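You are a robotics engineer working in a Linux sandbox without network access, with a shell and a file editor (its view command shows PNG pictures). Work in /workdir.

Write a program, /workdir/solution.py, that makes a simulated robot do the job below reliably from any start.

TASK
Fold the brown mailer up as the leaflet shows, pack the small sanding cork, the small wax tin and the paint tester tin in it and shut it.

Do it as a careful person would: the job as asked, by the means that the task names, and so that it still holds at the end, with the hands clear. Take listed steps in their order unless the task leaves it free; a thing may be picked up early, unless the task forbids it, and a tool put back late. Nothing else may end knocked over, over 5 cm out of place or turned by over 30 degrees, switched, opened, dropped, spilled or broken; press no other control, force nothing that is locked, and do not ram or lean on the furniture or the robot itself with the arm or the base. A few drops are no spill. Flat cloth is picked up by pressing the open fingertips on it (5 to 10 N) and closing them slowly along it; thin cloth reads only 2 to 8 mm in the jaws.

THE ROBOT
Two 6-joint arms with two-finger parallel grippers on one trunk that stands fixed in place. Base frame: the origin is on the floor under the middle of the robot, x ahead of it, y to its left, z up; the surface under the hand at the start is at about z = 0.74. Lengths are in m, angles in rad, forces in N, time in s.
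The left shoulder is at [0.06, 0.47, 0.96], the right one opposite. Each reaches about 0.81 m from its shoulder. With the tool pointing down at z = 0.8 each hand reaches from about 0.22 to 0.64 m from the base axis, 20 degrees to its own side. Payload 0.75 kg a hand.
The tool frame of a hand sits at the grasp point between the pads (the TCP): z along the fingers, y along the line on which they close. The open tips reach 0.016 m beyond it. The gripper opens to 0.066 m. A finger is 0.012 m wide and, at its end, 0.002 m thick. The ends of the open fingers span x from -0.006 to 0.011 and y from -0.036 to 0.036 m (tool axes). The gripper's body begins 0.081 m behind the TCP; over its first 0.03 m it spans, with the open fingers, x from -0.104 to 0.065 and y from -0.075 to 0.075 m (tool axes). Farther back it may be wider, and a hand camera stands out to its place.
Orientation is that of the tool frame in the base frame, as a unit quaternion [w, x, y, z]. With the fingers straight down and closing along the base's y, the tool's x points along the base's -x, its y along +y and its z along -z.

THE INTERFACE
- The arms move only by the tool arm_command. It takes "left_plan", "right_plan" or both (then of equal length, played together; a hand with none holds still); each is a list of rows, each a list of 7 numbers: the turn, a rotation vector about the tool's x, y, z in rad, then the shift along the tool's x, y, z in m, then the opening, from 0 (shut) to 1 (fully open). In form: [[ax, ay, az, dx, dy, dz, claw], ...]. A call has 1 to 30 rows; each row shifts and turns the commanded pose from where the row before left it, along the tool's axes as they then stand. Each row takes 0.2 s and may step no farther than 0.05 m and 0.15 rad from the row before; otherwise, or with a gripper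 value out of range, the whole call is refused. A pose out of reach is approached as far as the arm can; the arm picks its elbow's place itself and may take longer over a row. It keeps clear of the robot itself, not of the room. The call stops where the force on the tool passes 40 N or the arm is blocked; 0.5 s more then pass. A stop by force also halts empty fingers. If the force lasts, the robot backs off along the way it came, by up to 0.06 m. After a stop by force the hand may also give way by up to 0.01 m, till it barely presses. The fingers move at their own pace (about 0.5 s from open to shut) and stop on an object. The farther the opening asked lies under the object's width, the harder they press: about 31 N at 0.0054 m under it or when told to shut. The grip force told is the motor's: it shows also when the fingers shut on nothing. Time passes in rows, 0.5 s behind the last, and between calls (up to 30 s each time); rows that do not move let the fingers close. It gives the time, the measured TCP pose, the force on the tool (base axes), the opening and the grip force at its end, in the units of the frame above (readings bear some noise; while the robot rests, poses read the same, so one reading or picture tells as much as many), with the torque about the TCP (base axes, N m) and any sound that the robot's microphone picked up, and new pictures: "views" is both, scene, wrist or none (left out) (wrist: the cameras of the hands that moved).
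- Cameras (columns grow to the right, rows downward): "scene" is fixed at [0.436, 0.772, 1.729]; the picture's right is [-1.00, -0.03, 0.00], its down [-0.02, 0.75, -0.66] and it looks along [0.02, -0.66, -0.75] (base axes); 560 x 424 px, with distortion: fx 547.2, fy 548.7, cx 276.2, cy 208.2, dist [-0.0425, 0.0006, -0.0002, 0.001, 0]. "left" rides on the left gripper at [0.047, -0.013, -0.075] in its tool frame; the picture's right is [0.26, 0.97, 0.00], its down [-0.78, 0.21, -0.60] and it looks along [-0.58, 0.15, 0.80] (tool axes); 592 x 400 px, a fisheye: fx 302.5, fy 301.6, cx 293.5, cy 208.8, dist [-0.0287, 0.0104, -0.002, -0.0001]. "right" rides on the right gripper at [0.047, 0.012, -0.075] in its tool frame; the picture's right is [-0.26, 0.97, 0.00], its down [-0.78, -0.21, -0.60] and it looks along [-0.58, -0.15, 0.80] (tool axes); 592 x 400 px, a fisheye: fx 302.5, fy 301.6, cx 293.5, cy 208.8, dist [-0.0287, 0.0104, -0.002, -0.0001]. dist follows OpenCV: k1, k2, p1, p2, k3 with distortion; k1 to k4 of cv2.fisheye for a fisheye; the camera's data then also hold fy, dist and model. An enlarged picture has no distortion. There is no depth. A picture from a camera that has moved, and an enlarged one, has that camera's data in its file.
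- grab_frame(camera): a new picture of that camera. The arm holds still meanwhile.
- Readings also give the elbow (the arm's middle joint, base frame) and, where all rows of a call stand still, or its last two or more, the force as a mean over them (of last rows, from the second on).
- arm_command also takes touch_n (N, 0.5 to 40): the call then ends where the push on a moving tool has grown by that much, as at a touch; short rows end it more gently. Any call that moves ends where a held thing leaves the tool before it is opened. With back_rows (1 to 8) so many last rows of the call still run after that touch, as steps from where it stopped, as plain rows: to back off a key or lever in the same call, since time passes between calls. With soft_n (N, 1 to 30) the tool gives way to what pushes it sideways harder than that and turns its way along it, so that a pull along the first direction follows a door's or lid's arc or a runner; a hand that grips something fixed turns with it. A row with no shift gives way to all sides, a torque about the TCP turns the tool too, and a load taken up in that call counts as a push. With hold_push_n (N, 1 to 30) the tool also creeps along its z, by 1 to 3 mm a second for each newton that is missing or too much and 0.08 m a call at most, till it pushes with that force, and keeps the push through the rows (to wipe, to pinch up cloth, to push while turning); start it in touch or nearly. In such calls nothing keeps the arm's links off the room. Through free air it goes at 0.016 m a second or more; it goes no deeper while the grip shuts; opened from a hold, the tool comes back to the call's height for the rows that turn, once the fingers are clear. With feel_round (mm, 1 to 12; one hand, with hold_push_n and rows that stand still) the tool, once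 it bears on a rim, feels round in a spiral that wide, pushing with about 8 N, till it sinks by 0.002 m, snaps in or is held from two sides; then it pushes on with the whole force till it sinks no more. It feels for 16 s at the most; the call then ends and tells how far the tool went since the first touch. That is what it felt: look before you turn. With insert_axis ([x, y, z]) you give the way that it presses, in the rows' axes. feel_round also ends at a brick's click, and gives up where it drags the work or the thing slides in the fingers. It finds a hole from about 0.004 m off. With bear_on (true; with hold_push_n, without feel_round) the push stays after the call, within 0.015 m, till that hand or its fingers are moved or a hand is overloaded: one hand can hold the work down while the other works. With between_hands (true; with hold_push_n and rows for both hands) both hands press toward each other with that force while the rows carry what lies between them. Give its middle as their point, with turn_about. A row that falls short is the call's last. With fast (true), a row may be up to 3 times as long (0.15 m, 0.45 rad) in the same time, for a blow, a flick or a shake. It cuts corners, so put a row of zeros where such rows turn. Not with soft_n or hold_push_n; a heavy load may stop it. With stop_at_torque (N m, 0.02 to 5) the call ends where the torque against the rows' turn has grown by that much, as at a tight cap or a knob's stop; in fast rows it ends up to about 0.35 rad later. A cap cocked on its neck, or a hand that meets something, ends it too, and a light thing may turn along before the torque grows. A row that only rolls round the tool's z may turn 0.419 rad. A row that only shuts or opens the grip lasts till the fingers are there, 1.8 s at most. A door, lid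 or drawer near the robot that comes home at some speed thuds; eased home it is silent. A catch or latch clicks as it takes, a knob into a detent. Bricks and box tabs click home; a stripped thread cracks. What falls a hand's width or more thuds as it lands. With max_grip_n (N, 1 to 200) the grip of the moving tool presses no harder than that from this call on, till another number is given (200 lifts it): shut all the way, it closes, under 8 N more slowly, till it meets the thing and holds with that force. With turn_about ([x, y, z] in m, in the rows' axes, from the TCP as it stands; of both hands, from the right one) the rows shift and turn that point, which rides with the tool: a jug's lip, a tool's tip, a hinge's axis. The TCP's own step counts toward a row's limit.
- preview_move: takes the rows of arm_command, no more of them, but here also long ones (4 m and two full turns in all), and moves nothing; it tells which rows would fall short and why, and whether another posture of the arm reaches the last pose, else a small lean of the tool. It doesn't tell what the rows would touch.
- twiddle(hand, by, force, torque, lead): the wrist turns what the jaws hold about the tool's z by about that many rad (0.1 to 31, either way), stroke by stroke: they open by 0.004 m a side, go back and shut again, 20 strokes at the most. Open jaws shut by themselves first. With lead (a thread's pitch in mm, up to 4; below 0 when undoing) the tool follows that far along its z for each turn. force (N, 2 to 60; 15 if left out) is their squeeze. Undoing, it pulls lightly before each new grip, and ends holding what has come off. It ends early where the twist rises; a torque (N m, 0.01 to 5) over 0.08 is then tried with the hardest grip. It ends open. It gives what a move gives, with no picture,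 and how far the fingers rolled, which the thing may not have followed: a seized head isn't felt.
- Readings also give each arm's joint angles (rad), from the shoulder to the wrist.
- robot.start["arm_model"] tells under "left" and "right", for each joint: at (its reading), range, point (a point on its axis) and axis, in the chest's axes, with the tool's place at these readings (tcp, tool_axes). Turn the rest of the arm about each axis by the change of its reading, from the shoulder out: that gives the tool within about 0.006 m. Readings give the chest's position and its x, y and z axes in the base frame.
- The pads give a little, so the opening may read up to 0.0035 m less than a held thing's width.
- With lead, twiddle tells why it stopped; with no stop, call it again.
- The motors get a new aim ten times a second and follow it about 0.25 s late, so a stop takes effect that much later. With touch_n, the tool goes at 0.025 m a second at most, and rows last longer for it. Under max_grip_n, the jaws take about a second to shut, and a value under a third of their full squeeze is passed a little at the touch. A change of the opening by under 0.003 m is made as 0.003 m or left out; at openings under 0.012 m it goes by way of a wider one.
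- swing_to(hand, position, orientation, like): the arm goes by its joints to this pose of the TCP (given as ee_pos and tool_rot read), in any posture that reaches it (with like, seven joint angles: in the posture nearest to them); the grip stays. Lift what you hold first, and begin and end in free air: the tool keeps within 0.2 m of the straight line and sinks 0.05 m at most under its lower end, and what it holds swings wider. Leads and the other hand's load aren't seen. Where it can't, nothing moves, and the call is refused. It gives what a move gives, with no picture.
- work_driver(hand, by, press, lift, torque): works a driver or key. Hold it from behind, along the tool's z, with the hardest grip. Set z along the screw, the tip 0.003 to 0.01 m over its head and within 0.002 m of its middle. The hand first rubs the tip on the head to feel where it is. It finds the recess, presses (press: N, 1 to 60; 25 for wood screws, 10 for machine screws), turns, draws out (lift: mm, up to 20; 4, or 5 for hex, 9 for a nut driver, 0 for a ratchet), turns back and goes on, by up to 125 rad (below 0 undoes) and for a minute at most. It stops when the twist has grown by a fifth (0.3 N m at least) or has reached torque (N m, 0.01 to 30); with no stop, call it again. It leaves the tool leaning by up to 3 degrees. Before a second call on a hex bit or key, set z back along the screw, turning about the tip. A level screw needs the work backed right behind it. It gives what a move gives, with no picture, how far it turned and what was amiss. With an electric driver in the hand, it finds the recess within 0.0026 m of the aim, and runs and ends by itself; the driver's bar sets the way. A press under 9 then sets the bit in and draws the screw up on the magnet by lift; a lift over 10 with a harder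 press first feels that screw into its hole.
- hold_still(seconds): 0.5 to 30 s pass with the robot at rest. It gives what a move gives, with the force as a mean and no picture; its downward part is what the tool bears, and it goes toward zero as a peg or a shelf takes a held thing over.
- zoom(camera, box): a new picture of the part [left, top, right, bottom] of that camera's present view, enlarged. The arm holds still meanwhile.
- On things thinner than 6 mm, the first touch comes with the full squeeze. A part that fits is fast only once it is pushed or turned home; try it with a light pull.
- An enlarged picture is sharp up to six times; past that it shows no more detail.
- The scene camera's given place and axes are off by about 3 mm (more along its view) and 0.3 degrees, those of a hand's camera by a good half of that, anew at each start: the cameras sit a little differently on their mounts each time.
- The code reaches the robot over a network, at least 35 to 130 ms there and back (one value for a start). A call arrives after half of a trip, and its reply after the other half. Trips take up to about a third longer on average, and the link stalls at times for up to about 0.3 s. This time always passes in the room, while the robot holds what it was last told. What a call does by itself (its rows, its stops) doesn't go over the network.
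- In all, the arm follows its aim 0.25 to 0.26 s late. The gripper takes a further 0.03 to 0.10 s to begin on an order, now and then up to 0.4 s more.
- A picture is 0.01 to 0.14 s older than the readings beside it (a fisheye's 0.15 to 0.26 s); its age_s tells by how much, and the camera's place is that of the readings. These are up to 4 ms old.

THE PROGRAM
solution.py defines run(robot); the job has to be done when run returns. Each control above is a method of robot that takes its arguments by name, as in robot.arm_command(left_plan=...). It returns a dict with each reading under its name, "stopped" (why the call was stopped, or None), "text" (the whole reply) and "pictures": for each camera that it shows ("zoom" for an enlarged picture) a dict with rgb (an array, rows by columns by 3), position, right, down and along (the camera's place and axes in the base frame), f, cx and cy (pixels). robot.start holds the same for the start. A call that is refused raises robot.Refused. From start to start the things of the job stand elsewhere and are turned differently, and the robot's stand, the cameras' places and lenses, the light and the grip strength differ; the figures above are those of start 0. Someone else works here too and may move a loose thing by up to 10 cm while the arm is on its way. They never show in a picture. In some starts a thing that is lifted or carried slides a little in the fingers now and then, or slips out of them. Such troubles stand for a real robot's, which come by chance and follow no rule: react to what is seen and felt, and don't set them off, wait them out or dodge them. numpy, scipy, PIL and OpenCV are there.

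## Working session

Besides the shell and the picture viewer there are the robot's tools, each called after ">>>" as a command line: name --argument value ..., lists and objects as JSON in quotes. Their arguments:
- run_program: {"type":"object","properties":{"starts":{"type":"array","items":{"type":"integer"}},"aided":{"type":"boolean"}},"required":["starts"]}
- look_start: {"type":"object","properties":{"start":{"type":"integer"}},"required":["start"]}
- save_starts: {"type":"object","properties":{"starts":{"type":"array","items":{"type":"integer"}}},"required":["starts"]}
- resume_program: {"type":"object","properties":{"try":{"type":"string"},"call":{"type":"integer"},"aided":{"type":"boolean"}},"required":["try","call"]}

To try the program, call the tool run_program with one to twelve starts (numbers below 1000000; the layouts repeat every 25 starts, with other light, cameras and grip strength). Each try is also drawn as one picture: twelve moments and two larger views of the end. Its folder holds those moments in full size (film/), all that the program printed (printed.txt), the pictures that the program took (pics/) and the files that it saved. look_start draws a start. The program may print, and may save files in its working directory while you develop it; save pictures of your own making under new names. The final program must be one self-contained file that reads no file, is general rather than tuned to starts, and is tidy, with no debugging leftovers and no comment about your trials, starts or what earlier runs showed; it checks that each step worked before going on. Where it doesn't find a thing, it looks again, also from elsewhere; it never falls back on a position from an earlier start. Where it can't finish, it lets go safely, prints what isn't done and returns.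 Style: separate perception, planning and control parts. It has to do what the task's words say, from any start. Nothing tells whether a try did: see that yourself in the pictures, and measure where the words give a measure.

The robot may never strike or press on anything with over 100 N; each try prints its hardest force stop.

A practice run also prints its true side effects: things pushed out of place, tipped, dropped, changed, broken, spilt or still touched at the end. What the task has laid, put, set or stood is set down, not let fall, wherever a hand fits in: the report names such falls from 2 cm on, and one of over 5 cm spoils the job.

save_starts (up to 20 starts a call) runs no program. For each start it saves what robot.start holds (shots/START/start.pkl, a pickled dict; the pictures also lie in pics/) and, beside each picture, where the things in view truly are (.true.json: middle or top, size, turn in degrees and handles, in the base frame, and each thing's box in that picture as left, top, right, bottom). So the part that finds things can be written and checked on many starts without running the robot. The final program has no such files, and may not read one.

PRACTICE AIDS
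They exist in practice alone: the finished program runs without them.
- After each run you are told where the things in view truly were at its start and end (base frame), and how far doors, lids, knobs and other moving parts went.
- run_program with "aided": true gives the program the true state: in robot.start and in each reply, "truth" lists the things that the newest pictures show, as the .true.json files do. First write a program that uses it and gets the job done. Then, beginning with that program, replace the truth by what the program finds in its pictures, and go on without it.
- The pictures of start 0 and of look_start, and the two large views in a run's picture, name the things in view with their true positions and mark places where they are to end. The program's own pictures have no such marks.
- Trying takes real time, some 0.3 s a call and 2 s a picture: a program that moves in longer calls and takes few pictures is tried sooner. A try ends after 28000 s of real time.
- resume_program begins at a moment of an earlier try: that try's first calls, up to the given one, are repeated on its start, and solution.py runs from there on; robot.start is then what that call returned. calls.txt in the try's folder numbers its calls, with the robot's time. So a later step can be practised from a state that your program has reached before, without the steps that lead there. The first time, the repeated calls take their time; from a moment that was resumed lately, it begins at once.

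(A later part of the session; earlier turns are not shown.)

```bash
cd /workdir && cat src/d_plan.py src/e_control.py src/f_job.py
```

```text
# ======================================================================================
# Planning. Strokes are lists of steps for the left hand in the mailer's frame; the right hand
# mirrors them. `end` is BACK or FRONT.
# ======================================================================================

BACK, FRONT = 1, -1
WALL_AT = {BACK: "back", FRONT: "front"}
EAR_AT = {BACK: "back ear", FRONT: "front ear"}
WIDE = 62.0
GRIP_REACH = 138.0
SKIN = CARD / 2 + 1.0  # from the middle of the card to the middle of a fingertip that touches it


def hand(point, tilt, roll, opening=0.0, jaw=0, toward=-90.0):
    """The step that puts a fingertip (`jaw` +1 or -1), or the middle between both, at `point`.

    The fingers lean by `tilt` to point `toward` that heading. At `roll` 0 the jaw +1 lies toward the lid and
    the hand's camera outward; at 90 that jaw lies outward and the camera toward the front.
    """
    upright = np.array([[0, 1.0, 0], [1, 0, 0], [0, 0, -1]])
    R = turn([sind(toward), -cosd(toward), 0], tilt) @ turn(EZ, roll + toward + 90) @ upright
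    return Step(pose(R, point - R @ (TIP + jaw * (opening / 2 + 1) * EY)), opening)


def behind_wall(end, angle, height, v):
    """The place of a fingertip on the outside of the front or back wall, `height` from its crease."""
    return np.array([end * (HALF_DEPTH + height * cosd(angle) + SKIN * sind(angle)), v,
                     CARD / 2 + height * sind(angle) - SKIN * cosd(angle)])


def at_edge(point, tilt=5.0):
    return hand(point, tilt, 90, WIDE, 1)


def nip_arc(start, radius, top, force):
    """A fingertip that presses against a flap's cut edge carries it up by friction."""
    return [at_edge(start + radius * np.array([0, cosd(a) - 1, sind(a)]), 5 - a / 4)
            .pushing([0, -force * cosd(a), -force * sind(a)]) for a in np.linspace(0, top, 5)[1:]]


def pinch(folds, name, point, toward, face=1, opening=0.0, jaw=0):
    """Jaws round a panel, the fingertips at its `point` and pointing `toward` a heading, both as it lay flat.

    With `face` 1 the jaw +1 is on the panel's outside. With a `jaw` given, that one touches the panel.
    """
    z, y = np.array([cosd(toward), sind(toward), 0]), -face * EZ
    R = np.stack([np.cross(y, z), y, z], 1)
    touching = TIP + jaw * max(opening - CARD, 0) / 2 * EY
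    return Step(Mailer(None, folds).placement(name) @ pose(R, [*point, CARD / 2] - R @ touching), opening)


def ear_held_low(end, wall, ear=50.0, opening=0.0):
    name = EAR_AT[end], LEFT
    return pinch({WALL_AT[end]: wall, name: ear}, name, (end * 92, 94), -118 if end == BACK else -70, 1, opening, 1)


def under_ear(end):
    """The outer jaw slides under a raised ear as a wedge, and the jaws shut on it."""
    slide = [hand([end * u, v, z], 58, 90, WIDE, 1) for u, v, z in ((82, 146, 12), (82, 141, 3), (84, 124, 3), (90, 102, 5))]
    return slide + [ear_held_low(end, 0, 45, WIDE)] + [ear_held_low(end, 0, 50, w) for w in (50, 40, 30, 20, 10, 0, 0)]


def wall_raised(end, angles):
    return [ear_held_low(end, a, np.interp(a, [0, 60], [50, 40 if end == BACK else 48])) for a in angles]


def ear_held(end, wall, ear=None, opening=0.0):
    """A grip on an ear by which its wall can be bent right over: the ear is turned so that the hand stays aloft."""
    name = EAR_AT[end], LEFT
    if ear is None:
        ear = np.interp(wall, [60, 80, 105, 135], [25, 12, -15, -20])
    return pinch({WALL_AT[end]: wall, name: ear}, name, (end * 90, 106), -90 - end * 38, -end, opening)


def ear_pressed(end, wall):
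    """Past the reach of that grip the jaws part, and the outer one presses the ear on down."""
    name = EAR_AT[end], LEFT
    opening = CARD + 0.4 * (wall - GRIP_REACH)
    step = ear_held(end, GRIP_REACH, opening=opening)
    spot = apply(Mailer(None, {WALL_AT[end]: wall, name: -23}).placement(name), [end * 90, 106, 0])
    return step.moved(spot - apply(step.pose, TIP - end * opening / 2 * EY)).pushing(-2.0 * EZ)


def floor_hold(end):
    return hand([-16, 56, CARD], 53, 0, 36).resting_at(CARD)


def side_hold(end):
    return hand([0, 135, CARD], 45, 0, 50).resting_at(CARD)


def backed_off(step, distance=70.0):
    return step.moved(-distance * step.pose[:3, 2])


def standby():
    return hand([-30, 250, 150], 25, 40, WIDE)


def crimp(folds, name, along, toward, radius=22.0):
    """One jaw sweeps a flap round from behind; then both press it flat on the panel that bears it."""
    panel = PANELS[name]
    foot = panel.hinge + along * np.abs(panel.axis)
    face = -1 if name[0] == "front ear" else 1

    def sweep(angle, opening):
        step = pinch({}, "floor", (foot + (radius * cosd(angle) + SKIN * sind(angle)) * panel.outward)[:2], toward, face, opening)
        step = step.moved((radius * sind(angle) - SKIN * cosd(angle) - opening / 2 - 1) * EZ)
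        return step.placed(Mailer(None, folds).placement(panel.parent))

    angles = np.linspace(min(folds[name] - 30, 60), 120, 6)
    return ([sweep(a, max(radius * sind(min(a, 90)) + 12, 14)) for a in angles]
            + [sweep(140, 22), sweep(157, 14), sweep(172, 7).opened(0)])


def at_thing(place, tilt, opening):
    """Jaws round a thing whose frame is `place`; they close along its y."""
    R = turn(EY, -tilt) @ turn(EX, 180)
    return Step(place @ pose(R, -R @ TIP), opening).resting_at(place[2, 3] + 4)


def ear_turned(folds, end, angle, opening=0.0):
    name = EAR_AT[end], LEFT
    toward, face = (-140, 1) if end == BACK else (-16, -1)
    return pinch(folds | {name: angle}, name, (end * 88, 108), toward, face, opening)


def box_hold():
    return hand([-6, 18, CARD], 24, -180, 0, toward=-68).resting_at(CARD)


def side_jaw(v, z, tilt, opening, jaw):
    """A fingertip at (v, z), the jaws closing across the side wall; jaw +1 is the outer one."""
    point = np.array([-6.0, v, z])
    return hand(point, tilt, 90, opening, jaw).placed(turn_about(point, EY, np.interp(tilt, [40, 58], [-25, 0])))


def side_raised():
    """The outer jaw slides under the inner wall, raises the side and lays the inner wall level."""
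    steps = [side_jaw(v, z, 58, WIDE, 1) for v, z in ((222, 12), (217, 3), (195, 3), (172, 4))]
    for outer, bend, tilt in ((10, 12, 58), (30, 10, 54), (50, 10, 48), (70, 12, 42), (90, 16, 36), (91, 26, 30), (91, 36, 24), (91, 47, 18)):
        mailer = Mailer(None, {("outer", LEFT): outer, ("top", LEFT): bend, ("inner", LEFT): bend})
        steps.append(side_jaw(*apply(mailer.placement(("inner", LEFT)), [0, 171, -1])[1:], tilt, WIDE, 1))
    return steps


def side_rolled():
    """The inner jaw takes the inner wall over, the jaws straddle the side and press it together."""
    return ([side_jaw(65, 65, 4 + w / 5, w, 1) for w in (45, 30, 15, 0)] + [side_jaw(63, 65, 0, w, -1) for w in (0, 15, 30)]
            + [side_jaw(62, z, 0, 30, -1) for z in (54, 43, 32)] + [side_jaw(92, 28, 0, 22, 1), side_jaw(91, 26, 0, 14, 1), side_jaw(85, 26, 0, 4, 0)])


# ======================================================================================
# Control
# ======================================================================================


class Servo:
    """How far a command must lead the soft, sticky joints. A Kalman filter refines it in free air.

    The state: the error of the reckoned command pose, then for each joint a factor on its friction,
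    a factor on its sag, and a drifting remainder.
    """

    FRICTION = np.array([2.0, 1.3, 3.0, 2.0, 4.0, 2.0]) / 1000
    FRICTION_PER_LEVER = np.array([0.0, 2.75, 1.3, 3.0, 3.0, 0.0]) / 1e5
    SAG_PER_LEVER = np.array([0.0, 4.35, 2.4, 8.0, 8.0, 0.0]) / 1e5
    STIFFNESS = np.array([70.0, 300.0, 250.0, 20.0, 100.0, 10.0]) * 1000  # N mm per rad
    NOISE = np.repeat([0.7, 0.004], 3)
    DRIFT = np.repeat([0.0, 0.0, 0.0, 0.0004], 6)

    def __init__(self, side, q):
        self.side = side
        self.factors = np.repeat([1.0, 1.0, 0.0], 6)
        self.covariance = np.diag(np.repeat([0.0, 0.2, 0.2, 0.001], 6) ** 2)
        self.restart(q, 6.0, 0.025)

    def restart(self, q, shift=0.3, tilt=0.002):
        """Takes the pose at `q` for the robot's present command, good to `shift` mm and `tilt` rad."""
        self.aim, self.sense, self.strain = q, np.zeros(6), np.zeros(6)
        self.command = forward(self.side, q)
        self.anchor = self.command[:3, 3]
        self.covariance[:6], self.covariance[:, :6] = 0.0, 0.0
        self.covariance[:6, :6] = np.diag(np.repeat([shift, tilt], 3) ** 2)

    def _lead_terms(self):
        lever = jacobian(self.side, self.aim, [0, 0, -130])[2]
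        friction = self.sense * (self.FRICTION + self.FRICTION_PER_LEVER * np.abs(lever))
        return np.hstack([np.diag(friction), np.diag(self.SAG_PER_LEVER * lever), np.eye(6)])

    def command_for(self, aim, push):
        strain = jacobian(self.side, aim)[:3].T @ push / self.STIFFNESS
        self.sense = np.clip(self.sense + (aim - self.aim + 0.15 * (strain - self.strain)) / 0.0006, -1, 1)
        self.aim, self.strain = aim, strain
        return forward(self.side, aim + self._lead_terms() @ self.factors + strain)

    def learn(self, q):
        """Takes in where the joints came to rest after a move through free air."""
        J = jacobian(self.side, q)
        spread = np.eye(6)
        spread[:3, 3:] = np.cross(np.eye(3), apply(self.command, TIP) - self.anchor).T
        H = np.hstack([spread, -J @ self._lead_terms()])
        P = self.covariance + np.diag(self.DRIFT**2)
        S = H @ P @ H.T + np.diag(self.NOISE**2)
        surprise = J @ (q - self.aim)
        if surprise @ np.linalg.solve(S, surprise) > 60:
            self.covariance = P + np.diag((3 * self.DRIFT) ** 2)
            return
        gain = np.linalg.solve(S, H @ P).T
        change = gain @ surprise
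        self.covariance = P - gain @ S @ gain.T
        self.factors += change[6:]
        self.command = shifted(nudge(change) @ shifted(self.command, -self.anchor), self.anchor)


class Arm:
    """One arm: its readings, its calibration and the step that it was last sent to."""

    def __init__(self, side, reply):
        self.side = side
        self.offsets = np.zeros(6)
        self.read(reply)
        self.servo = Servo(side, self.q)
        self.opening, self.push = self.width, np.zeros(3)

    def read(self, reply):
        name, s = NAME[self.side], -self.side
        q = np.array(reply[name + "_joint angles"])[[0, 1, 3, 4, 5, 6]] * [s, 1, 1, s, 1, s]
        missing = 1000 * np.array(reply[name + "_ee_pos"]) - forward(self.side, q)[:3, 3]
        self.q = q + np.linalg.pinv(jacobian(self.side, q, np.zeros(3))[:3]) @ missing
        self.width = 1000 * reply[name + "_width"]
        self.force = np.array(reply[name + "_ft_force"])

    @property
    def pose(self):
        return forward(self.side, self.q + self.offsets)

    @property
    def goal(self):
        return Step(forward(self.side, self.servo.aim + self.offsets), self.opening, self.push)

    @property
    def miss(self):
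        """From where the fingertips were sent to where they are."""
        return apply(self.pose, TIP) - apply(self.goal.pose, TIP)

    def joints_for(self, T):
        q = solve_arm(self.side, T)
        if q is None:
            raise Trouble(f"the {NAME[self.side]} hand cannot reach {np.round(T[:3, 3])}")
        return q

    def command_for(self, step):
        self.opening, self.push = step.opening, step.push
        return self.servo.command_for(self.joints_for(step.pose) - self.offsets, step.push)

    def row_to(self, command):
        change = inverse(self.servo.command) @ command
        self.servo.command = command
        claw = np.clip(self.opening / FULL_OPENING, 0, 1)
        return [float(x) for x in (*rotvec(change[:3, :3]), *change[:3, 3] / 1000, claw)]

    def stopped(self):
        self.servo.restart(self.q)
        self.push = np.zeros(3)


def rows_between(A, B, speed, turn_speed=0.13):
    way = np.linalg.norm(apply(B, TIP) - apply(A, TIP))
    angle = np.linalg.norm(rotvec(A[:3, :3].T @ B[:3, :3]))
    return max(1, int(np.ceil(max(way / speed, angle / turn_speed))))


class Rig:
    """Moves the hands along true poses, given in the base frame."""

    def __init__(self, robot):
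        self.robot = robot
        self.arms = {side: Arm(side, robot.start) for side in SIDES}

    def move(self, side, steps, speed=12.0, free=False, **options):
        self.follow({side: steps}, speed, free, **options)

    def follow(self, paths, speed=12.0, free=False, **options):
        """Takes each hand in `paths` straight from step to step, all in time; `speed` is in mm a row.

        `free` says that the hands touch nothing at the end.
        """
        dense = {side: [self.arms[side].goal] for side in paths}
        for steps in zip(*paths.values()):
            legs = [(dense[side][-1], step) for side, step in zip(paths, steps)]
            rows = max(rows_between(a.pose, b.pose, speed) for a, b in legs)
            for side, (a, b) in zip(paths, legs):
                dense[side] += [a.toward(b, (i + 1) / rows) for i in range(rows)]
        self._play({side: steps[1:] for side, steps in dense.items()}, free, **options)

    def swing(self, goals):
        """Takes each hand in `goals` through free air to its step, by the shortest way for the joints."""
        ways = {}
        for side, step in goals.items():
            arm = self.arms[side]
            ways[side] = np.array([arm.servo.aim + arm.offsets, arm.joints_for(step.pose)])
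        rows = 2 + int(max((np.abs(way[1] - way[0]) * [12, 12, 10, 7, 7, 7]).max() for way in ways.values()))
        self._play({side: [Step(forward(side, q), goals[side].opening) for q in np.linspace(*way, rows)[1:]]
                    for side, way in ways.items()}, free=True)

    def wait(self, seconds):
        self._read(self.robot.hold_still(seconds=seconds))

    def _play(self, paths, free, **options):
        arms = [self.arms[side] for side in paths]
        for arm in arms:
            for step in paths[arm.side]:
                arm.joints_for(step.pose)
        plans = {arm.side: [] for arm in arms}
        for steps in zip(*paths.values()):
            legs = [(arm.servo.command, arm.command_for(step)) for arm, step in zip(arms, steps)]
            rows = max(rows_between(A, B, 45.0, 0.148) for A, B in legs)
            for arm, (A, B) in zip(arms, legs):
                plans[arm.side] += [arm.row_to(blend(A, B, (i + 1) / rows)) for i in range(rows)]
        for first in range(0, len(plans[arms[0].side]), 30):
            rows = {NAME[side] + "_plan": plan[first:first + 30] for side, plan in plans.items()}
            reply = self.robot.arm_command(**rows, **options)
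            self._read(reply)
            if reply["stopped"]:
                for arm in arms:
                    arm.stopped()
                raise Trouble(reply["stopped"])
        if free and "out of reach" not in reply["text"]:
            for arm in arms:
                arm.servo.learn(arm.q)

    def _read(self, reply):
        for arm in self.arms.values():
            arm.read(reply)


# ======================================================================================
# The job
# ======================================================================================


class Job:
    def __init__(self, robot):
        self.rig = Rig(robot)
        self.mailer = None

    # ---- moving in the mailer's frame

    def in_base(self, side, step):
        return step.mirrored(side).placed(self.mailer.frame)

    def now(self, side):
        """Where a hand is, as a step for the left hand."""
        arm = self.rig.arms[side]
        return Step(inverse(self.mailer.frame) @ arm.pose, arm.opening).mirrored(side)

    def do(self, side, steps, speed=12.0, free=False, **options):
        self.rig.move(side, [self.in_base(side, step) for step in steps], speed, free, **options)

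    def approach(self, side, step, distance=70.0):
        self.rig.swing({side: self.in_base(side, backed_off(step, distance).moved(25 * EZ))})
        self.do(side, [backed_off(step, distance / 2), step], 25, free=True)

    def withdraw(self, side, distance=70.0):
        step = self.now(side)
        self.do(side, [backed_off(step, distance / 2), backed_off(step, distance).moved(25 * EZ)], 25, free=True)

    def stand_by(self, *sides):
        self.rig.swing({side: self.in_base(side, standby()) for side in sides})

    def press(self, side, step, force=15.0):
        """Sets the fingertips down and leaves them pressing."""
        self.approach(side, step.moved(10 * EZ))
        self.do(side, [step.moved(EZ), step.pushing(-6 * EZ)], 5)
        step = step.resting_at(self.now(side).lowest[2]).pushing(-force * EZ)
        self.do(side, [step])
        return step

    # ---- folding

    def nip(self, side, u, edge_v, radius, top, force=7.0):
        outside = at_edge(np.array([u, edge_v + 5, 0]))
        level = (self.press(side, outside, 1.0).pose - outside.pose)[2, 3]
        start = np.array([u, edge_v + 1, level])
        butting = at_edge(start)
        self.do(side, [butting.pushing([0, -2.5, -1]), butting.pushing([0, -3, -8]), butting.pushing([0, -force, -6])], 1.5)
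        start += (self.now(side).pose - butting.pose)[:3, 3] * [0, 1, 1]
        self.do(side, nip_arc(start, radius, top, force), 14)
        self.do(side, [self.now(side).moved([0, 15, 10])])
```

```bash
cd /workdir && cat exp/dev.py; for f in 13 14 15; do echo "#### e$f"; cat exp/e$f.py; done; cat tools/clear.py tools/c4.py tools/c5.py tools/c6.py tools/ed.py
```

```text
# ---- development helpers (never in the final program)
import pickle,os,time
T0=time.time()
np.set_printoptions(precision=1,suppress=True,linewidth=200)
class Spy:
    def __init__(s,robot,n0=0): s.r=robot; s.start=robot.start; s.Refused=robot.Refused; s.n=n0; s.last=robot.start; s.th={}; s._t(robot.start)
    def _t(s,r):
        for t in r.get('truth',[]): s.th[t['name'].replace('brown mailer ','')]=dict(t,n=s.n)
    def __getattr__(s,k):
        def f(**kw):
            s.n+=1; r=getattr(s.r,k)(**kw); s.last=r; s._t(r)
            ex={a:b for a,b in r.items() if a not in('text','t','truth','pictures','stops so far') and not a.startswith(('stopped ','left_','right_','chest','left joints','right joints')) and b}
            if ex: LOG('  call',s.n,str(ex)[:190])
            return r
        return f
    def ang(s,*names):
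        return ' '.join(f"{n}={s.th[n]['now']:.0f}{'' if s.th[n]['n']==s.n else '?'}" for n in (names or [k for k,v in s.th.items() if abs(v.get('now',0))>1]) if n in s.th)
    def box(s):
        t=s.th['brown mailer']; b=np.r_[np.array(t['centre'])*1000,t['yaw'],t['tilt']]
        if abs(b-s.__dict__.get('_b',0)).max()<1.5: return ''
        s._b=b; return 'box %d %d %d yaw %d tilt %d'%tuple(b)
def LOG(*a):
    with open('log.txt','a') as f: print(*a,file=f)
_half=[(-101.5,0),(-104.5,7.4),(-112,10.5),(-112,85),(-109.2,85),(-108.2,109.3),(-93.7,133.7),(-61,133.7),(-57,129.7),(-55,129.7),(-55,146.2),(-51,146.2),(-48,207.7),(-39,207.7),(-37,210.7),(-20,210.7),(-18,207.7),(18,207.7),(20,210.7),(37,210.7),(39,207.7),(48,207.7),(51,146.2),(55,146.2),(55,129.7),(57,129.7),(61,133.7),(93.7,133.7),(108.2,109.3),(109.2,85),(112,85),(112,77),(114,77),(116,87.3),(122.3,97.3),(130.7,107),(143,116.7),(158,125.3),(191.7,125.3),(208.5,77),(216,77),(216,72.3),(246.7,72.3),(254.4,70.8),(260.8,66.4),(265.2,60),(266.7,52.3)]
def _outline():
    poly=np.array(_half+[(u,-v) for u,v in _half[:0:-1]]); P=[];N=[]
    for a,b in zip(poly,np.roll(poly,-1,0)):
        L=np.linalg.norm(b-a); n=int(L/4)
        if L>=9:
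            for s in (np.arange(n)+.5)/n: P.append([*(a+(b-a)*s),CARD]); N.append(np.array([-(b-a)[1],(b-a)[0],0])/L)
    return np.array(P),np.array(N)
def match_flat(view,M):
    P,N=_outline(); T=np.cross(N,EZ)
    im=cv2.GaussianBlur(view.rgb.astype(np.float32),(0,0),0.7); s=im.sum(2); dm=im[...,0]-im[...,2]; ch=dm/(s+60)
    ok=cv2.erode((cv2.GaussianBlur(s,(0,0),2)>230).astype(np.uint8),np.ones((7,7))).astype(np.float32)
    C0=inverse(M)@view.frame; x=np.zeros(6)
    for it,rng in enumerate([40,40,40,30,20,12,8,5,4,4]):
        C=C0@nudge(x); p=view.project(P,C); t=unit(view.project(P+T*.1,C)-p); n=np.c_[-t[:,1],t[:,0]]
        n*=np.sign(((view.project(P+N*.1,C)-p)*n).sum(1))[:,None]
        ds=np.arange(-rng,rng+.1,.25 if rng<10 else 1); q=p[:,None]+n[:,None]*ds[None,:,None]
        I=ch if rng>10 else dm/500
        g=(sample(I,q-n[:,None]*1.2)-sample(I,q+n[:,None]*1.2))*sample(ok,q)
        j=g.argmax(1); good=(g.max(1)>0.03)&(j>0)&(j<len(ds)-1); tg=p+n*ds[j][:,None]
        f=lambda x: np.r_[((view.project(P[good],C0@nudge(x))-tg[good])*n[good]).sum(1),x[:3]/(.3 if it<3 else 3 if it<6 else 100)]
        r=least_squares(f,x,loss='cauchy',f_scale=max(0.5,rng/8),x_scale=[1]*3+[.005]*3); x=r.x
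    return P[good],tg[good],n[good],np.median(abs(r.fun))
def tool(point,along,closing,at=TIP):
    z=unit(along); y=unit(np.asarray(closing,float)-z*(z@np.asarray(closing,float))); R=np.stack([np.cross(y,z),y,z],1)
    return pose(R,np.asarray(point,float)-R@at)
def lean(az,tilt): return np.array([cosd(az)*sind(tilt),sind(az)*sind(tilt),-cosd(tilt)])
def flat(az): return np.array([cosd(az),sind(az),0])
def mount0(side):
    r=unit([.257*side,.966,0]); a=unit([-.577,.153*side,.802]); r=unit(r-a*(a@r)); return pose(np.stack([r,np.cross(a,r),a],1),[47.3,-12.5*side,-75.8])
def dev_calibrate(rig,M):
    obs=[]; c=apply(M,[50,0,0])
    for side in (RIGHT,LEFT):
        rig.swing({-side:Step(tool([300,-side*330,980],-EZ,flat(90+side*30)),66)})
        az=heading(c-shoulder(side))
        for roll,laz,tilt,hgt in ((-85,-20,15,140),(-40,50,30,90),(0,0,5,150),(20,-55,32,90),(85,20,15,140)):
            T=tool([0,0,0],lean(az+laz,tilt),flat(az+90+roll)); d=T[:3,2]+.6*(T@mount0(side))[:3,2]
            T=Step(shifted(T,c+d/d[2]*hgt),66); rig.swing({side:T})
            v=View(rig.robot.grab_frame(camera=NAME[side])['pictures'][NAME[side]],rig.arms[side].pose@mount0(side)) if rig.wait(.5) is None else 0
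            P,tg,n,e=match_flat(v,M)
            if e<.35: obs.append((side,rig.arms[side].q.copy(),v,P,tg,n))
    sig=np.tile([.03]*6+[1.7]*3+[.003]*3,2)
    def res(x):
        o=[x/sig*1.5]
        for side,q,v,P,tg,n in obs:
            y=x[:12] if side==LEFT else x[12:]
            o.append(((v.project(apply(M,P),forward(side,q+y[:6])@mount0(side)@nudge(y[6:]))-tg)*n).sum(1))
        return np.concatenate(o)
    x=least_squares(res,np.zeros(24),x_scale=sig,loss='soft_l1',f_scale=3).x
    r=least_squares(res,x,x_scale=sig,loss='soft_l1'); LOG('calib',len(obs),r.x/sig,np.median(abs(r.fun)))
    for side,y in zip(SIDES,r.x.reshape(2,12)): rig.arms[side].offsets=y[:6]; rig.arms[side].mount=mount0(side)@nudge(y[6:])
TN={'front':'front wall','back':'back wall','lid':'lid','tuck':'tuck flap'}
for _s in SIDES:
    for _a,_b in (('front ear',)*2,('back ear',)*2,('outer','outer wall'),('top','wall top'),('inner','inner wall'),('wing','lid wing')): TN[_a,_s]=NAME[_s]+' '+_b
def short(n): return n if isinstance(n,str) else ''.join(w[0] for w in n[0].split())+'LR'[n[1]<0]
def true_mailer(R):
    t=R.th['brown mailer']; return Mailer(on_table(t['centre'][0]*1000,t['centre'][1]*1000,t['yaw']+90),{k:R.th[v]['now'] for k,v in TN.items() if v in R.th})
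def changes(R):
    old=R.__dict__.setdefault('_a',{}); o=[]
    for k,v in TN.items():
        if v in R.th and abs(R.th[v]['now']-old.get(k,0))>1: old[k]=R.th[v]['now']; o.append(f'{short(k)}={old[k]:.0f}')
    return ' '.join(o)+' '+R.box()
class _P(pickle.Pickler):
    def persistent_id(s,o):
        if isinstance(o,Spy): return 'robot'
        if isinstance(o,type) and globals().get(o.__name__) is o and o.__module__==Rig.__module__: return o.__name__
def save(job,name):
    R=job.rig.robot
    with open(f'ck_{name}.pkl','wb') as f: _P(f).dump((R.n,R.th,job))
    LOG('CHECKPOINT',name,R.n,'t',R.last.get('t'),'real',int(time.time()-T0))
def restore(robot):
    import base64,io
    R=Spy(robot)
    class U(pickle.Unpickler):
        def persistent_load(s,p): return R if p=='robot' else globals()[p]
    R.n,th,job=U(io.BytesIO(base64.b64decode(CK))).load(); R.th=th|R.th
    for a in job.rig.arms.values(): a.servo.__dict__.setdefault('strain',np.zeros(6))
    return job
def dev_zoom(job,p=(0,0,60),hw=150):
    v=job.dev_scene; c=v.project(apply(job.mailer.frame,p)); w=hw*v.focal[0]/np.linalg.norm(apply(job.mailer.frame,p)-v.frame[:3,3])
    job.rig.robot.zoom(camera='scene',box=[int(max(0,c[0]-w*1.33)),int(max(0,c[1]-w)),int(min(560,c[0]+w*1.33)),int(min(424,c[1]+w))])
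SG=np.array([100,600,400,30,150,30.])
def _hook():
    do=Job.do
    def f(s,side,steps,*a,**k):
        try: do(s,side,steps,*a,**k)
        finally:
            R=s.rig.robot; A=s.rig.arms[side]; Q=s.mailer.frame[:3,:3].T*np.array([[1],[side],[1]])
            ch=changes(R)
            if ch.strip() or np.linalg.norm(A.miss)>4: LOG(R.n,NAME[side][0],apply(steps[-1].pose,TIP).round().astype(int),'miss',Q@A.miss,'f',Q@(A.push+np.linalg.lstsq(jacobian(side,A.q)[:3].T/SG[:,None],A.servo.STIFFNESS*(A.servo.aim-A.q)/SG,rcond=None)[0]),'w%.0f'%A.width,ch)
    Job.do=f
_hook()
def use_truth():
    def look(s,*a,**k): s.mailer=true_mailer(s.rig.robot)
    Job.look=look
def dev_start(robot):
    job=Job(Spy(robot)); job.dev_scene=View(robot.start['pictures']['scene']); job.dev_scene.rgb=None
    return job
THN={'cork':'small sanding cork','wax':'small wax tin','paint':'paint tester tin'}
def thing(j,n): t=j.rig.robot.th[THN[n]]; return t['centre'][0]*1000,t['centre'][1]*1000,t['yaw']
def carry_thing(j,side,A,B,w,tilt=0,up=60):
    a=at_thing(A,tilt,66); b=at_thing(B,tilt,0); r=j.rig
    r.swing({side:a.moved(70*EZ)}); r.move(side,[a],20,free=True); r.move(side,[a.opened(0)]); LOG('grip',r.arms[side].width)
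    r.move(side,[a.opened(0).moved(up*EZ),b.moved(up*EZ)],30); r.move(side,[b.moved(12*EZ)],15); r.move(side,[b],6); LOG('down',r.arms[side].miss,r.arms[side].force)
    r.move(side,[b.opened(w+5)]); r.move(side,[b.opened(w+5).moved(up*EZ)],15,free=True)
def relocate(j,side,to):
    s=pinch(j.mailer.folds,'front',(-90,35),0,-1,30); j.approach(side,s); j.do(side,[s.opened(0)])
    j.rig.move(side,[s.opened(0).mirrored(side).placed(to)],15); j.look(); j.do(side,[j.now(side).opened(30)]); j.withdraw(side); j.look()
#### e13
def run(robot):
    use_truth(); j=restore(robot)
    st=hand([0,20,CARD],30,0,WIDE).resting_at(CARD); st=j.press(RIGHT,st,5)
    j.rig.move(RIGHT,[st.mirrored(RIGHT).placed(on_table(315,0,0))],8); j.look(); j.withdraw(RIGHT); j.look(); j.stand_by(RIGHT)
    j.press(LEFT,floor_hold(BACK),20); j.look(); save(j,'held')
    for i in range(4):
        j.nip(RIGHT,78,EAR_END_V,49,36); j.look()
        if j.mailer.folds['back ear',RIGHT]>6: break
    j.withdraw(RIGHT); save(j,'ear')
    s=under_ear(BACK); j.approach(RIGHT,s[0])
    j.do(RIGHT,s[1:4],6)
    for t in s[4:]: j.do(RIGHT,[t],6)
    dev_zoom(j)
    for A in ((35,50),(65,80),(95,)): j.do(RIGHT,wall_between_jaws(BACK,A))
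    dev_zoom(j); j.do(RIGHT,wall_between_jaws(BACK,(70,50,30))); j.withdraw(RIGHT,100); j.withdraw(LEFT,100); j.look(); dev_zoom(j); save(j,'back1')
    j.press(LEFT,side_hold(BACK)); j.look()
    a0=j.mailer.folds['back']-10
    if a0<20: return
    j.approach(RIGHT,wall_over(BACK,[a0])[0],100)
    for A in ((60,75),(90,105),(120,135),(150,165)): j.do(RIGHT,wall_over(BACK,A))
    dev_zoom(j); j.do(RIGHT,wall_over(BACK,(145,125,105,85,65))); j.withdraw(RIGHT,100); j.look(); dev_zoom(j); save(j,'back2')
#### e14
def overbend(j,end,top,hold,mid,fin):
    f=j.mailer.folds; W=WALL_AT[end]; M0=j.mailer.frame
    s=ear_held(end,f[W],f[EAR_AT[end],RIGHT],36); j.approach(RIGHT,s); j.do(RIGHT,[s.opened(0)])
    loc=lambda a,M,e=None: ear_held(end,a,e).mirrored(RIGHT).placed(inverse(M0)@M).mirrored(RIGHT)
    A=np.linspace(f[W],top,11)[1:]
    for B in (A[:5],A[5:]): j.do(RIGHT,[loc(a,blend(M0,mid,np.interp(a,[60,120],[0,1]))) for a in B])
    if hold: j.rig.wait(hold)
    j.do(RIGHT,[loc(a,mid) for a in (130,118,105)]+[loc(94,mid,-10),loc(84,mid,-5)]); j.do(RIGHT,[loc(84,fin,-5)])
    j.do(RIGHT,[j.now(RIGHT).opened(36)]); j.withdraw(RIGHT,80); j.look()
def run(robot):
    use_truth(); j=restore(robot); j.look(); j.stand_by(LEFT)
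    overbend(j,BACK,146,10,on_table(380,0,12),on_table(440,0,0)); j.stand_by(LEFT,RIGHT); dev_zoom(j); save(j,'back2')
    j.press(LEFT,floor_hold(FRONT),20); j.look()
    for i in range(4):
        j.nip(RIGHT,-78,EAR_END_V,49,36); j.look()
        if j.mailer.folds['front ear',RIGHT]>6: break
    j.withdraw(RIGHT)
    s=under_ear(FRONT); j.approach(RIGHT,s[0]); j.do(RIGHT,s[1:4],8); j.do(RIGHT,s[4:])
    j.do(RIGHT,wall_raised(FRONT,(15,30,45,58))); j.do(RIGHT,wall_raised(FRONT,(42,25))); j.do(RIGHT,[j.now(RIGHT).opened(36)]); j.withdraw(RIGHT); j.withdraw(LEFT,100); j.look(); save(j,'front1')
    overbend(j,FRONT,146,10,on_table(440,0,0),on_table(420,0,0)); j.stand_by(LEFT,RIGHT); dev_zoom(j); save(j,'front2')
#### e15
def do_side(j,side):
    j.press(-side,box_hold(),18); j.look()
    for i in range(4):
        j.nip(side,-8,INNER_END_V,58,46); j.look(); f=j.mailer.folds
        if f['top',side]+f['inner',side]>7: break
    j.withdraw(side)
    S=side_raised(); j.approach(side,S[0]); j.do(side,S[1:4],8)
    for a,b in ((4,7),(7,9),(9,12)): j.do(side,S[a:b])
    S=side_rolled(); j.do(side,S[:7]); j.do(side,S[7:10]); j.do(side,S[10:12]); j.do(side,S[12:])
    j.do(side,[S[12].opened(20)]); j.withdraw(side); j.stand_by(side); j.withdraw(-side); j.stand_by(-side); j.look(); dev_zoom(j)
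def run(robot):
    use_truth(); j=restore(robot); j.look()
    for end in (FRONT,BACK):
        f=j.mailer.folds; W=WALL_AT[end]
        s=ear_held(end,f[W],f[EAR_AT[end],RIGHT],24); j.approach(RIGHT,s); j.do(RIGHT,[s.opened(0)]+[ear_held(end,a) for a in (92,105,120,138)])
        j.do(RIGHT,[ear_pressed(end,a) for a in (147,156,165)],4); j.rig.wait(3)
        j.do(RIGHT,[ear_pressed(end,150).pushing([0,0,0])]+[ear_held(end,a) for a in (135,120,105)]+[ear_held(end,92,-5),ear_held(end,92,-5,24)]); j.withdraw(RIGHT); j.look(); j.stand_by(RIGHT)
    save(j,'walls')
    for side in (RIGHT,LEFT):
        j.press(-side,side_hold(1),12); j.look()
        for end in (BACK,FRONT):
            f=j.mailer.folds; e=f[EAR_AT[end],side]; j.approach(side,ear_turned(f,end,e,24))
            j.do(side,[ear_turned(f,end,a) for a in (e,*np.linspace(e,122,7))]); j.rig.wait(6)
            j.do(side,[ear_turned(f,end,a) for a in (100,80,68)]+[ear_turned(f,end,68,24)]); j.withdraw(side); j.look()
        j.withdraw(-side); j.stand_by(LEFT,RIGHT)
    dev_zoom(j); save(j,'ears')
    do_side(j,LEFT); save(j,'side1')
    if j.mailer.folds['inner',LEFT]>70: do_side(j,RIGHT); save(j,'side2')
# offline clearance checker
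import glob
exec(''.join(open(f).read() for f in sorted(glob.glob('/workdir/src/*.py'))))
from scipy.spatial import ConvexHull
import itertools
np.set_printoptions(precision=1,suppress=True,linewidth=200)
class Hull:
    def __init__(s,pts,d=6):
        pts=np.array(pts,float); h=ConvexHull(pts); s.eq=np.unique(np.round(h.equations,5),axis=0); P=[pts]
        for t in h.simplices:
            for a,b in ((0,1),(1,2),(0,2)):
                a,b=pts[t[a]],pts[t[b]]; P.append(np.linspace(a,b,int(np.linalg.norm(a-b)/d)+2))
        P=np.vstack(P); _,i=np.unique(np.round(P/(d*.6)),axis=0,return_index=True); s.P=np.vstack([pts,P[i]]); s.c=pts.mean(0); s.r=np.linalg.norm(pts-s.c,axis=1).max(); s.pts=pts; s.tri=h.simplices
    def sd(s,P): return (P@s.eq[:,:3].T+s.eq[:,3]).max(1)
def box(x,y,z): return list(itertools.product(x,y,z))
_sec=[(16,(-2.5,8.5),(0,2)),(2.5,(-7,11),(.3,7)),(-32,(-21,18),(4,22.3)),(-55,(-28,28),(6.5,26)),(-77,(-28,28),(6.5,26))]
FING={j:[Hull(box(a[1],np.array(a[2])*j,[a[0]])+box(b[1],np.array(b[2])*j,[b[0]]),4) for a,b in zip(_sec,_sec[1:])] for j in (1,-1)}
BODY={s:dict(rail=Hull(box((-19,19),(-75,75),(-100,-77))),body=Hull(box((-30,30),(-33,33),(-225,-100)),10),d405=Hull(box((-115,-65),(-25,25),(-140,-96))),brk=Hull(box((-70,-19),(-10,10),(-125,-100))),cam=Hull(box((40,65),(-12.5*s-14,-12.5*s+14),(-92,-70))+box([19],(-8,8),(-100,-85)))) for s in SIDES}
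FORE=Hull(box((-28,28),(-28,28),(-300,0)),14)
PH={n:Hull([(*p,z) for p in P.polygon for z in (0,CARD)],4) for n,P in PANELS.items()}
PLAT=Hull(box((0,180),(-600,600),(790,833)),15)
def hand_parts(side,step):
    T=step.pose; o=[(('tip' if i==0 else 'fing')+'+-'[j<0],h,T@pose(p=(0,j*step.opening/2,0))) for j in (1,-1) for i,h in enumerate(FING[j])]
    o+=[(n,h,T) for n,h in BODY[side].items()]
    q=solve_arm(side,T)
    if q is not None: o.append(('fore',FORE,pose(_rz(q[0])@_ry(q[1]+q[2]),apply(T,[0,0,-200]))))
    return o
def nm(n): return n if isinstance(n,str) else n[0].replace(' ','_')+'LR'[n[1]<0]
def card_parts(m): return [(nm(n),PH[n],m.frame@m.placement(n)) for n in PANELS]
def dist(A,B,lim):
    out={}
    for na,ha,Ta in A:
        for nb,hb,Tb in B:
            T=inverse(Tb)@Ta
            if hb.sd(apply(T,ha.c)[None])[0]-ha.r>lim: continue
            d=hb.sd(apply(T,ha.P)).min()
            if d>lim: continue
            d2=ha.sd(apply(inverse(T),hb.P)).min(); d=min(d,d2) if min(d,d2)<0 else max(d,d2)
            if d<lim: out[na,nb]=min(d,out.get((na,nb),99))
    return out
def check(title,frames,lim=8,skip=(),quiet=False):
    "frames: list of (mailer,{side:step in base frame})"
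    worst={}; Q={s:[] for s in SIDES}
    def put(k,d,i):
        if d<worst.get(k,(99,))[0]: worst[k]=(d,i)
    for i,(m,st) in enumerate(frames):
        C=card_parts(m); H={s:hand_parts(s,t) for s,t in st.items()}
        for s in H:
            L='LR'[s<0]; q=solve_arm(s,st[s].pose)
            if q is None: put((L,'UNREACH'),-99,i)
            else: Q[s].append(np.r_[np.linalg.norm(apply(st[s].pose,[0,0,-200])-shoulder(s)),np.degrees(q[3:])])
            for (a,b),d in dist(H[s],C,lim).items():
                if not (a.startswith('tip') and b in skip): put((L+a,b),d,i)
            for (a,b),d in dist(H[s],[('plat',PLAT,np.eye(4))],25).items(): put((L+a,b),d-15,i)
            for n,h,T in H[s]:
                z=apply(T,h.pts)[:,2].min()-TABLE_Z
                if z<lim and not n.startswith('tip'): put((L+n,'table'),z,i)
        if len(H)==2:
            for (a,b),d in dist(H[LEFT],H[RIGHT],lim+10).items(): put(('L'+a,'R'+b),d-10,i)
    if not quiet:
        print('##',title,*[f"| {'LR'[s<0]} reach {np.max(q,0)[0]:.0f} q345 {np.min(q,0)[1:].round()}..{np.max(q,0)[1:].round()}" for s,q in Q.items() if q])
        print('   ',', '.join(f'{a}/{b} {d:.0f}@{i}' for (a,b),(d,i) in sorted(worst.items(),key=lambda t:t[1])[:12]))
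    return worst,Q
exec(open('/workdir/tools/clear.py').read())
import sys
def score(m,st,sk,ign=()):
    w,Q=check('',[(m,st)],lim=14,skip=sk,quiet=True)
    c=[(d,a+'/'+b) for (a,b),(d,i) in w.items() if not (a[1:4] in('fin','tip') and b in ign)]+[(14,'')]
    for s,t in st.items():
        q=solve_arm(s,t.pose)
        if q is not None:
            c.append((np.degrees(np.minimum(q-JOINT_LOW,JOINT_HIGH-q)).min()-2,'joint')); c.append(((600-Q[s][0][0])/3,'reach'))
    return min(c)
if __name__=='__main__':
  for end,x0,base in ((BACK,315,{}),(FRONT,440,{'back':84}),(FRONT,470,{'back':84})):
    M=on_table(x0,0,0); W=WALL_AT[end]; E=(EAR_AT[end],LEFT); m=Mailer(M,base)
    for face,skew,u,v in ((-1,25,88,97),(-1,33,84,100),(-1,40,80,108),(1,33,84,100),(1,42,84,104)):
        o=[]
        for w,es in ((32,(10,25,40)),(60,(0,20,40)),(90,(-20,0,20)),(120,(-40,-20,0)),(145,(-50,-35,-20)),(168,(-55,-45,-35))):
            r=[(score(m.folded({W:w,E:e}),{LEFT:pinch({W:w,E:e},E,(end*u,v),-90-end*skew,face).placed(M)},(),(nm(E),)),e) for e in es]
            b=max(r,key=lambda t:t[0][0]); o.append(f"{w}: e{b[1]} {b[0][0]:.0f} {b[0][1]}")
        print(end,x0,face,skew,u,v,' | '.join(o))
__name__='x'
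exec(open('/workdir/tools/c4.py').read())
def best_path(m,M_of,end,face,skew,u,v,ws,e0):
    W=WALL_AT[end]; E=(EAR_AT[end],LEFT); es=np.arange(-50,51,10); prev=None
    for w in ws:
        M=M_of(w); cur={}
        for e in (es if prev is not None else [e0]):
            s=pinch({W:w,E:e},E,(end*u,v),-90-end*skew,face).placed(M); q=solve_arm(LEFT,s.pose)
            if q is None: continue
            c=score(Mailer(M,m|{W:w,E:e}),{LEFT:s},(W,),(nm(E),)); c=min(c,(np.degrees(q[4])-6,'sing')); cost=(14-c[0])**2+(abs(e)/25)**2
            if prev is None: cur[e]=(cost,q,[(w,e,c,q)]); continue
            o=[(p[0]+cost+((e-k)/10)**2+((q-p[1])**2).sum(),q,p[2]+[(w,e,c,q)]) for k,p in prev.items() if abs(q-p[1]).max()<2]
            if o: cur[e]=min(o,key=lambda t:t[0])
        prev=cur
        if not cur: return 9999,[]
    b=min(prev.values(),key=lambda t:t[0]); return b[0],b[2]
for end,X,base in ((BACK,(315,380),{}),(FRONT,(440,440),{'back':84})):
    R=[]
    for face in (1,-1):
      for skew in (25,32,38,44):
        for yaw in (-20,0,20):
          u,v=84,102
          Mo=lambda w:on_table(np.interp(w,[60,120],X),0,yaw*(np.interp(w,[60,120],[0,1]) if end==BACK else 1))
          R.append((*best_path(base,Mo,end,face,skew,u,v,(28,45,60,75,90,105,120,135,150,168),22),face,skew,yaw))
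    for c,p,*a in sorted(R,key=lambda t:t[0])[:5]: print(end,a,'%.0f'%c,[int(t[1]) for t in p],min(t[2] for t in p),np.degrees([t[3][3:] for t in p]).min(0).round(),np.degrees([t[3][3:] for t in p]).max(0).round())
__name__='x'
exec(open('/workdir/tools/c4.py').read())
def search(m,name,angles,cands,other=None,top=4,ign=None,back=True,skip=()):
    R=[]
    for pt,tw,face in cands:
        fr=[(m.folded({name:a}),pinch(m.folds|{name:a},name,pt,tw,face)) for a in angles]
        fr=[(fr[0][0],backed_off(fr[0][1],d).opened(30)) for d in (60,30,0)]+fr; cs=[]; Q=[]
        for i,(mm,s) in enumerate(fr):
            st={LEFT:s.placed(m.frame)}|(other or {}); c=score(mm,st,('outerR','topR',*skip),(nm(name),'outerR','topR')); cs.append((round(c[0],1),c[1],i)); Q.append(solve_arm(LEFT,st[LEFT].pose))
            if c[0]<-15: break
        if Q[-1] is None or len(Q)<2: continue
        Q=np.degrees(Q)
        if abs(np.diff(Q,axis=0)).max()>120: continue
        R.append((min(cs),pt,tw,face,Q.min(0)[3:].round(),Q.max(0)[3:].round()))
    print('##',name)
    for r in sorted(R,key=lambda r:-r[0][0])[:top]: print('  ',float(r[0][0]),*r[0][1:],*r[1:])
def sub(f,a,b,n=1):
    f='/workdir/'+f; s=open(f).read(); assert s.count(a)>=1,(f,a); assert n==0 or s.count(a)==n,(f,a,s.count(a)); open(f,'w').write(s.replace(a,b))
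```

View /workdir/start0/pics/000_scene.png

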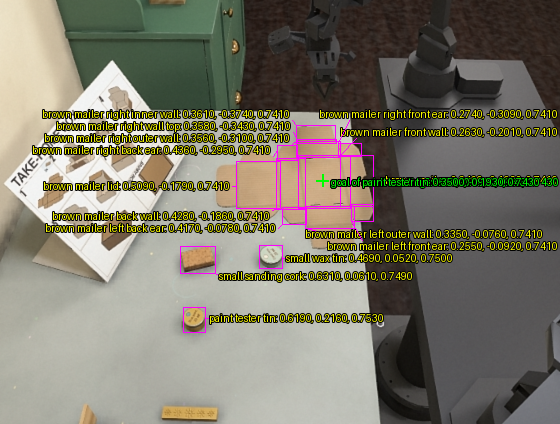

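```bash
cd /workdir && ls runs; ls runs/029*; cat runs/029*/log.txt | cut -c1-260 | tail -80
```

```text
003_start19
004_start24
005_start24
006_start12
006_start19
007_start19
008_start19
009_start19
010_start19
011_start19
012_start19
013_start19
014_start19
015_start19
016_start19
017_start19
017_start44
017_start69
017_start94
018_start19
018_start3
019_start19
020_start19
021_start19
022_start19
023_start19
024_start19
025_start19
026_start19
027_start19
028_start19
029_start19
calls.txt
ck_ears.pkl
ck_walls.pkl
film
film.png
log.txt
pics
printed.txt
solution.py
138 r [-62 106  37] miss [-1.5  0.7  0.1] f [-0.5  0.6 -0.9] w24 front=79 back=77 iL=1 feR=-3 beR=3 box 435 -1 741 yaw -90 tilt 0
139 r [-32 105  31] miss [ 1.4 -0.5  2.3] f [ 0.5 -0.8 -1.4] w2 front=136 feR=-19 
140 r [-17 106  15] miss [-2.7 -3.7  7.9] f [  5.8  -4.9 -10.4] w13 feL=-2 feR=-0 box 441 0 741 yaw -90 tilt 0
142 r [-55 106  37] miss [ 0.3 -1.3  0.6] f [ 0.7 -0.6 -1.5] w24 front=84 back=75 box 445 -6 741 yaw -96 tilt 0
147 r [ 32 105  31] miss [ 0.9 -0.1  2.5] f [ 3.3 -3.8 -2.8] w2 back=136 beR=-19 box 444 -4 743 yaw -96 tilt 2
148 r [ 17 106  15] miss [7.2 1.3 4.6] f [ 4.9 -7.5 -9.5] w15 beR=-0 box 424 -8 741 yaw -87 tilt 0
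150 r [ 55 106  37] miss [ 1.  -1.1  0.9] f [ 1.3 -1.4 -1.7] w24 back=81 beR=3 tR=1 iR=1 box 424 -19 741 yaw -82 tilt 0
CHECKPOINT walls 152 t 313.5 real 65
154 l [  0 135  17] miss [-0.7  0.3  0.1] f [-0.5  0.7 -0. ] w50 beL=-1 
159 r [40 73 38] miss [-0.7 -5.   1.4] f [-1.9  2.4  1. ] w2 back=79 beR=120 
161 r [38 94 38] miss [ 1.1  0.4 -0.1] f [-2.4  1.1  1.2] w24 beR=70 
165 r [-39  73  37] miss [ 1.1 -2.3  0.5] f [-1.   1.  -1.3] w2 front=82 feR=121 
167 r [-37  94  38] miss [-0.   0.3 -0.4] f [-0.2  0.2  0. ] w24 feR=71 box 422 -20 742 yaw -83 tilt 0
169 l [  0 186  80] miss [-1.1 -0.5 -1. ] f [-1.1  2.1  3.1] w50  box 419 -15 742 yaw -83 tilt 0
174 r [  0 135   9] miss [-1.4  1.1  0.1] f [  3.3  -2.  -10.9] w50  box 416 -17 742 yaw -83 tilt 0
177 l [42 73 39] miss [-0.2 -0.6  1. ] f [-1.6  2.2  2. ] w2 beL=122 box 415 -19 741 yaw -83 tilt 0
179 l [40 94 39] miss [ 0.8  1.1 -0.6] f [-0.8  0.4 -0.1] w24 beL=71 
183 l [-39  73  38] miss [ 0.8 -0.1  1. ] f [-0.9  1.6  1.4] w2 feL=121 
185 l [-37  94  38] miss [-0.6 -0.2 -0.2] f [-0.3  0.8  1.3] w24 feL=71 
187 r [  4 187  85] miss [ 0.8  0.7 -1.2] f [ 0.5 -0.8 -1.6] w50  box 413 -22 742 yaw -83 tilt 0
CHECKPOINT ears 189 t None real 191
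199 l [ -8 158  37] miss [-1.2  2.2 -2.2] f [ 0.8 -4.5 -2.5] w64 tL=17 iL=28 
200 l [ -9 176  44] miss [ 0.2 -0.2 -0. ] f [-0.2  0.4  0.2] w62 tL=2 iL=9 
204 l [ -6 155  31] miss [ 1.7  1.3 -0.2] f [-0.9  0.5  2. ] w62 oL=3 tL=5 iL=12 
205 l [-12 116  91] miss [ 1.3  2.  -2.3] f [ 0.8 -2.3 -0.3] w62 front=78 back=76 feL=75 beL=74 oL=47 tL=8 iL=14 box 413 -24 741 yaw -83 tilt 0
  call 206 {'left hand out of reach, approached as far as the arm can': "row 6 (row 6: the arm can't take that pose from this posture; short by 0.012 m and 0.017 rad)"}
206 l [-14  53  99] miss [1.5 9.5 0.6] f [-108.1  173.7   31.2] w62 front=75 back=72 feL=88 beL=88 oL=86 
  call 207 {'left hand out of reach, approached as far as the arm can': "row 1 (row 1: the arm can't take that pose from this posture; short by 0.013 m and 0.105 rad)"}
207 l [-10  34  74] miss [-2.5 28.5 26.1] f [-52.4  33.7 -60. ] w62  
  call 208 {'left hand out of reach, approached as far as the arm can': "row 1 (row 1: the arm can't take that pose from this posture; short by 0.006 m and 0.07 rad)"}
208 l [-6 79 65] miss [ -5.9 -16.1  33. ] f [-56.5  18.9 -73.7] w45 feL=89 beL=89 oL=90 
  call 209 {'stopped': 'stopped in row 3 (left hand): the force on the tool passed its limit at 40 N (the readings are from after the stop); the commanded pose is now the measured one'}
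209 l [-6 78 32] miss [0. 0. 0.] f [0. 0. 0.] w48 front=65 back=64 feL=120 beL=119 oL=101 tL=57 iL=-13 box 414 -26 741 yaw -84 tilt 0
```

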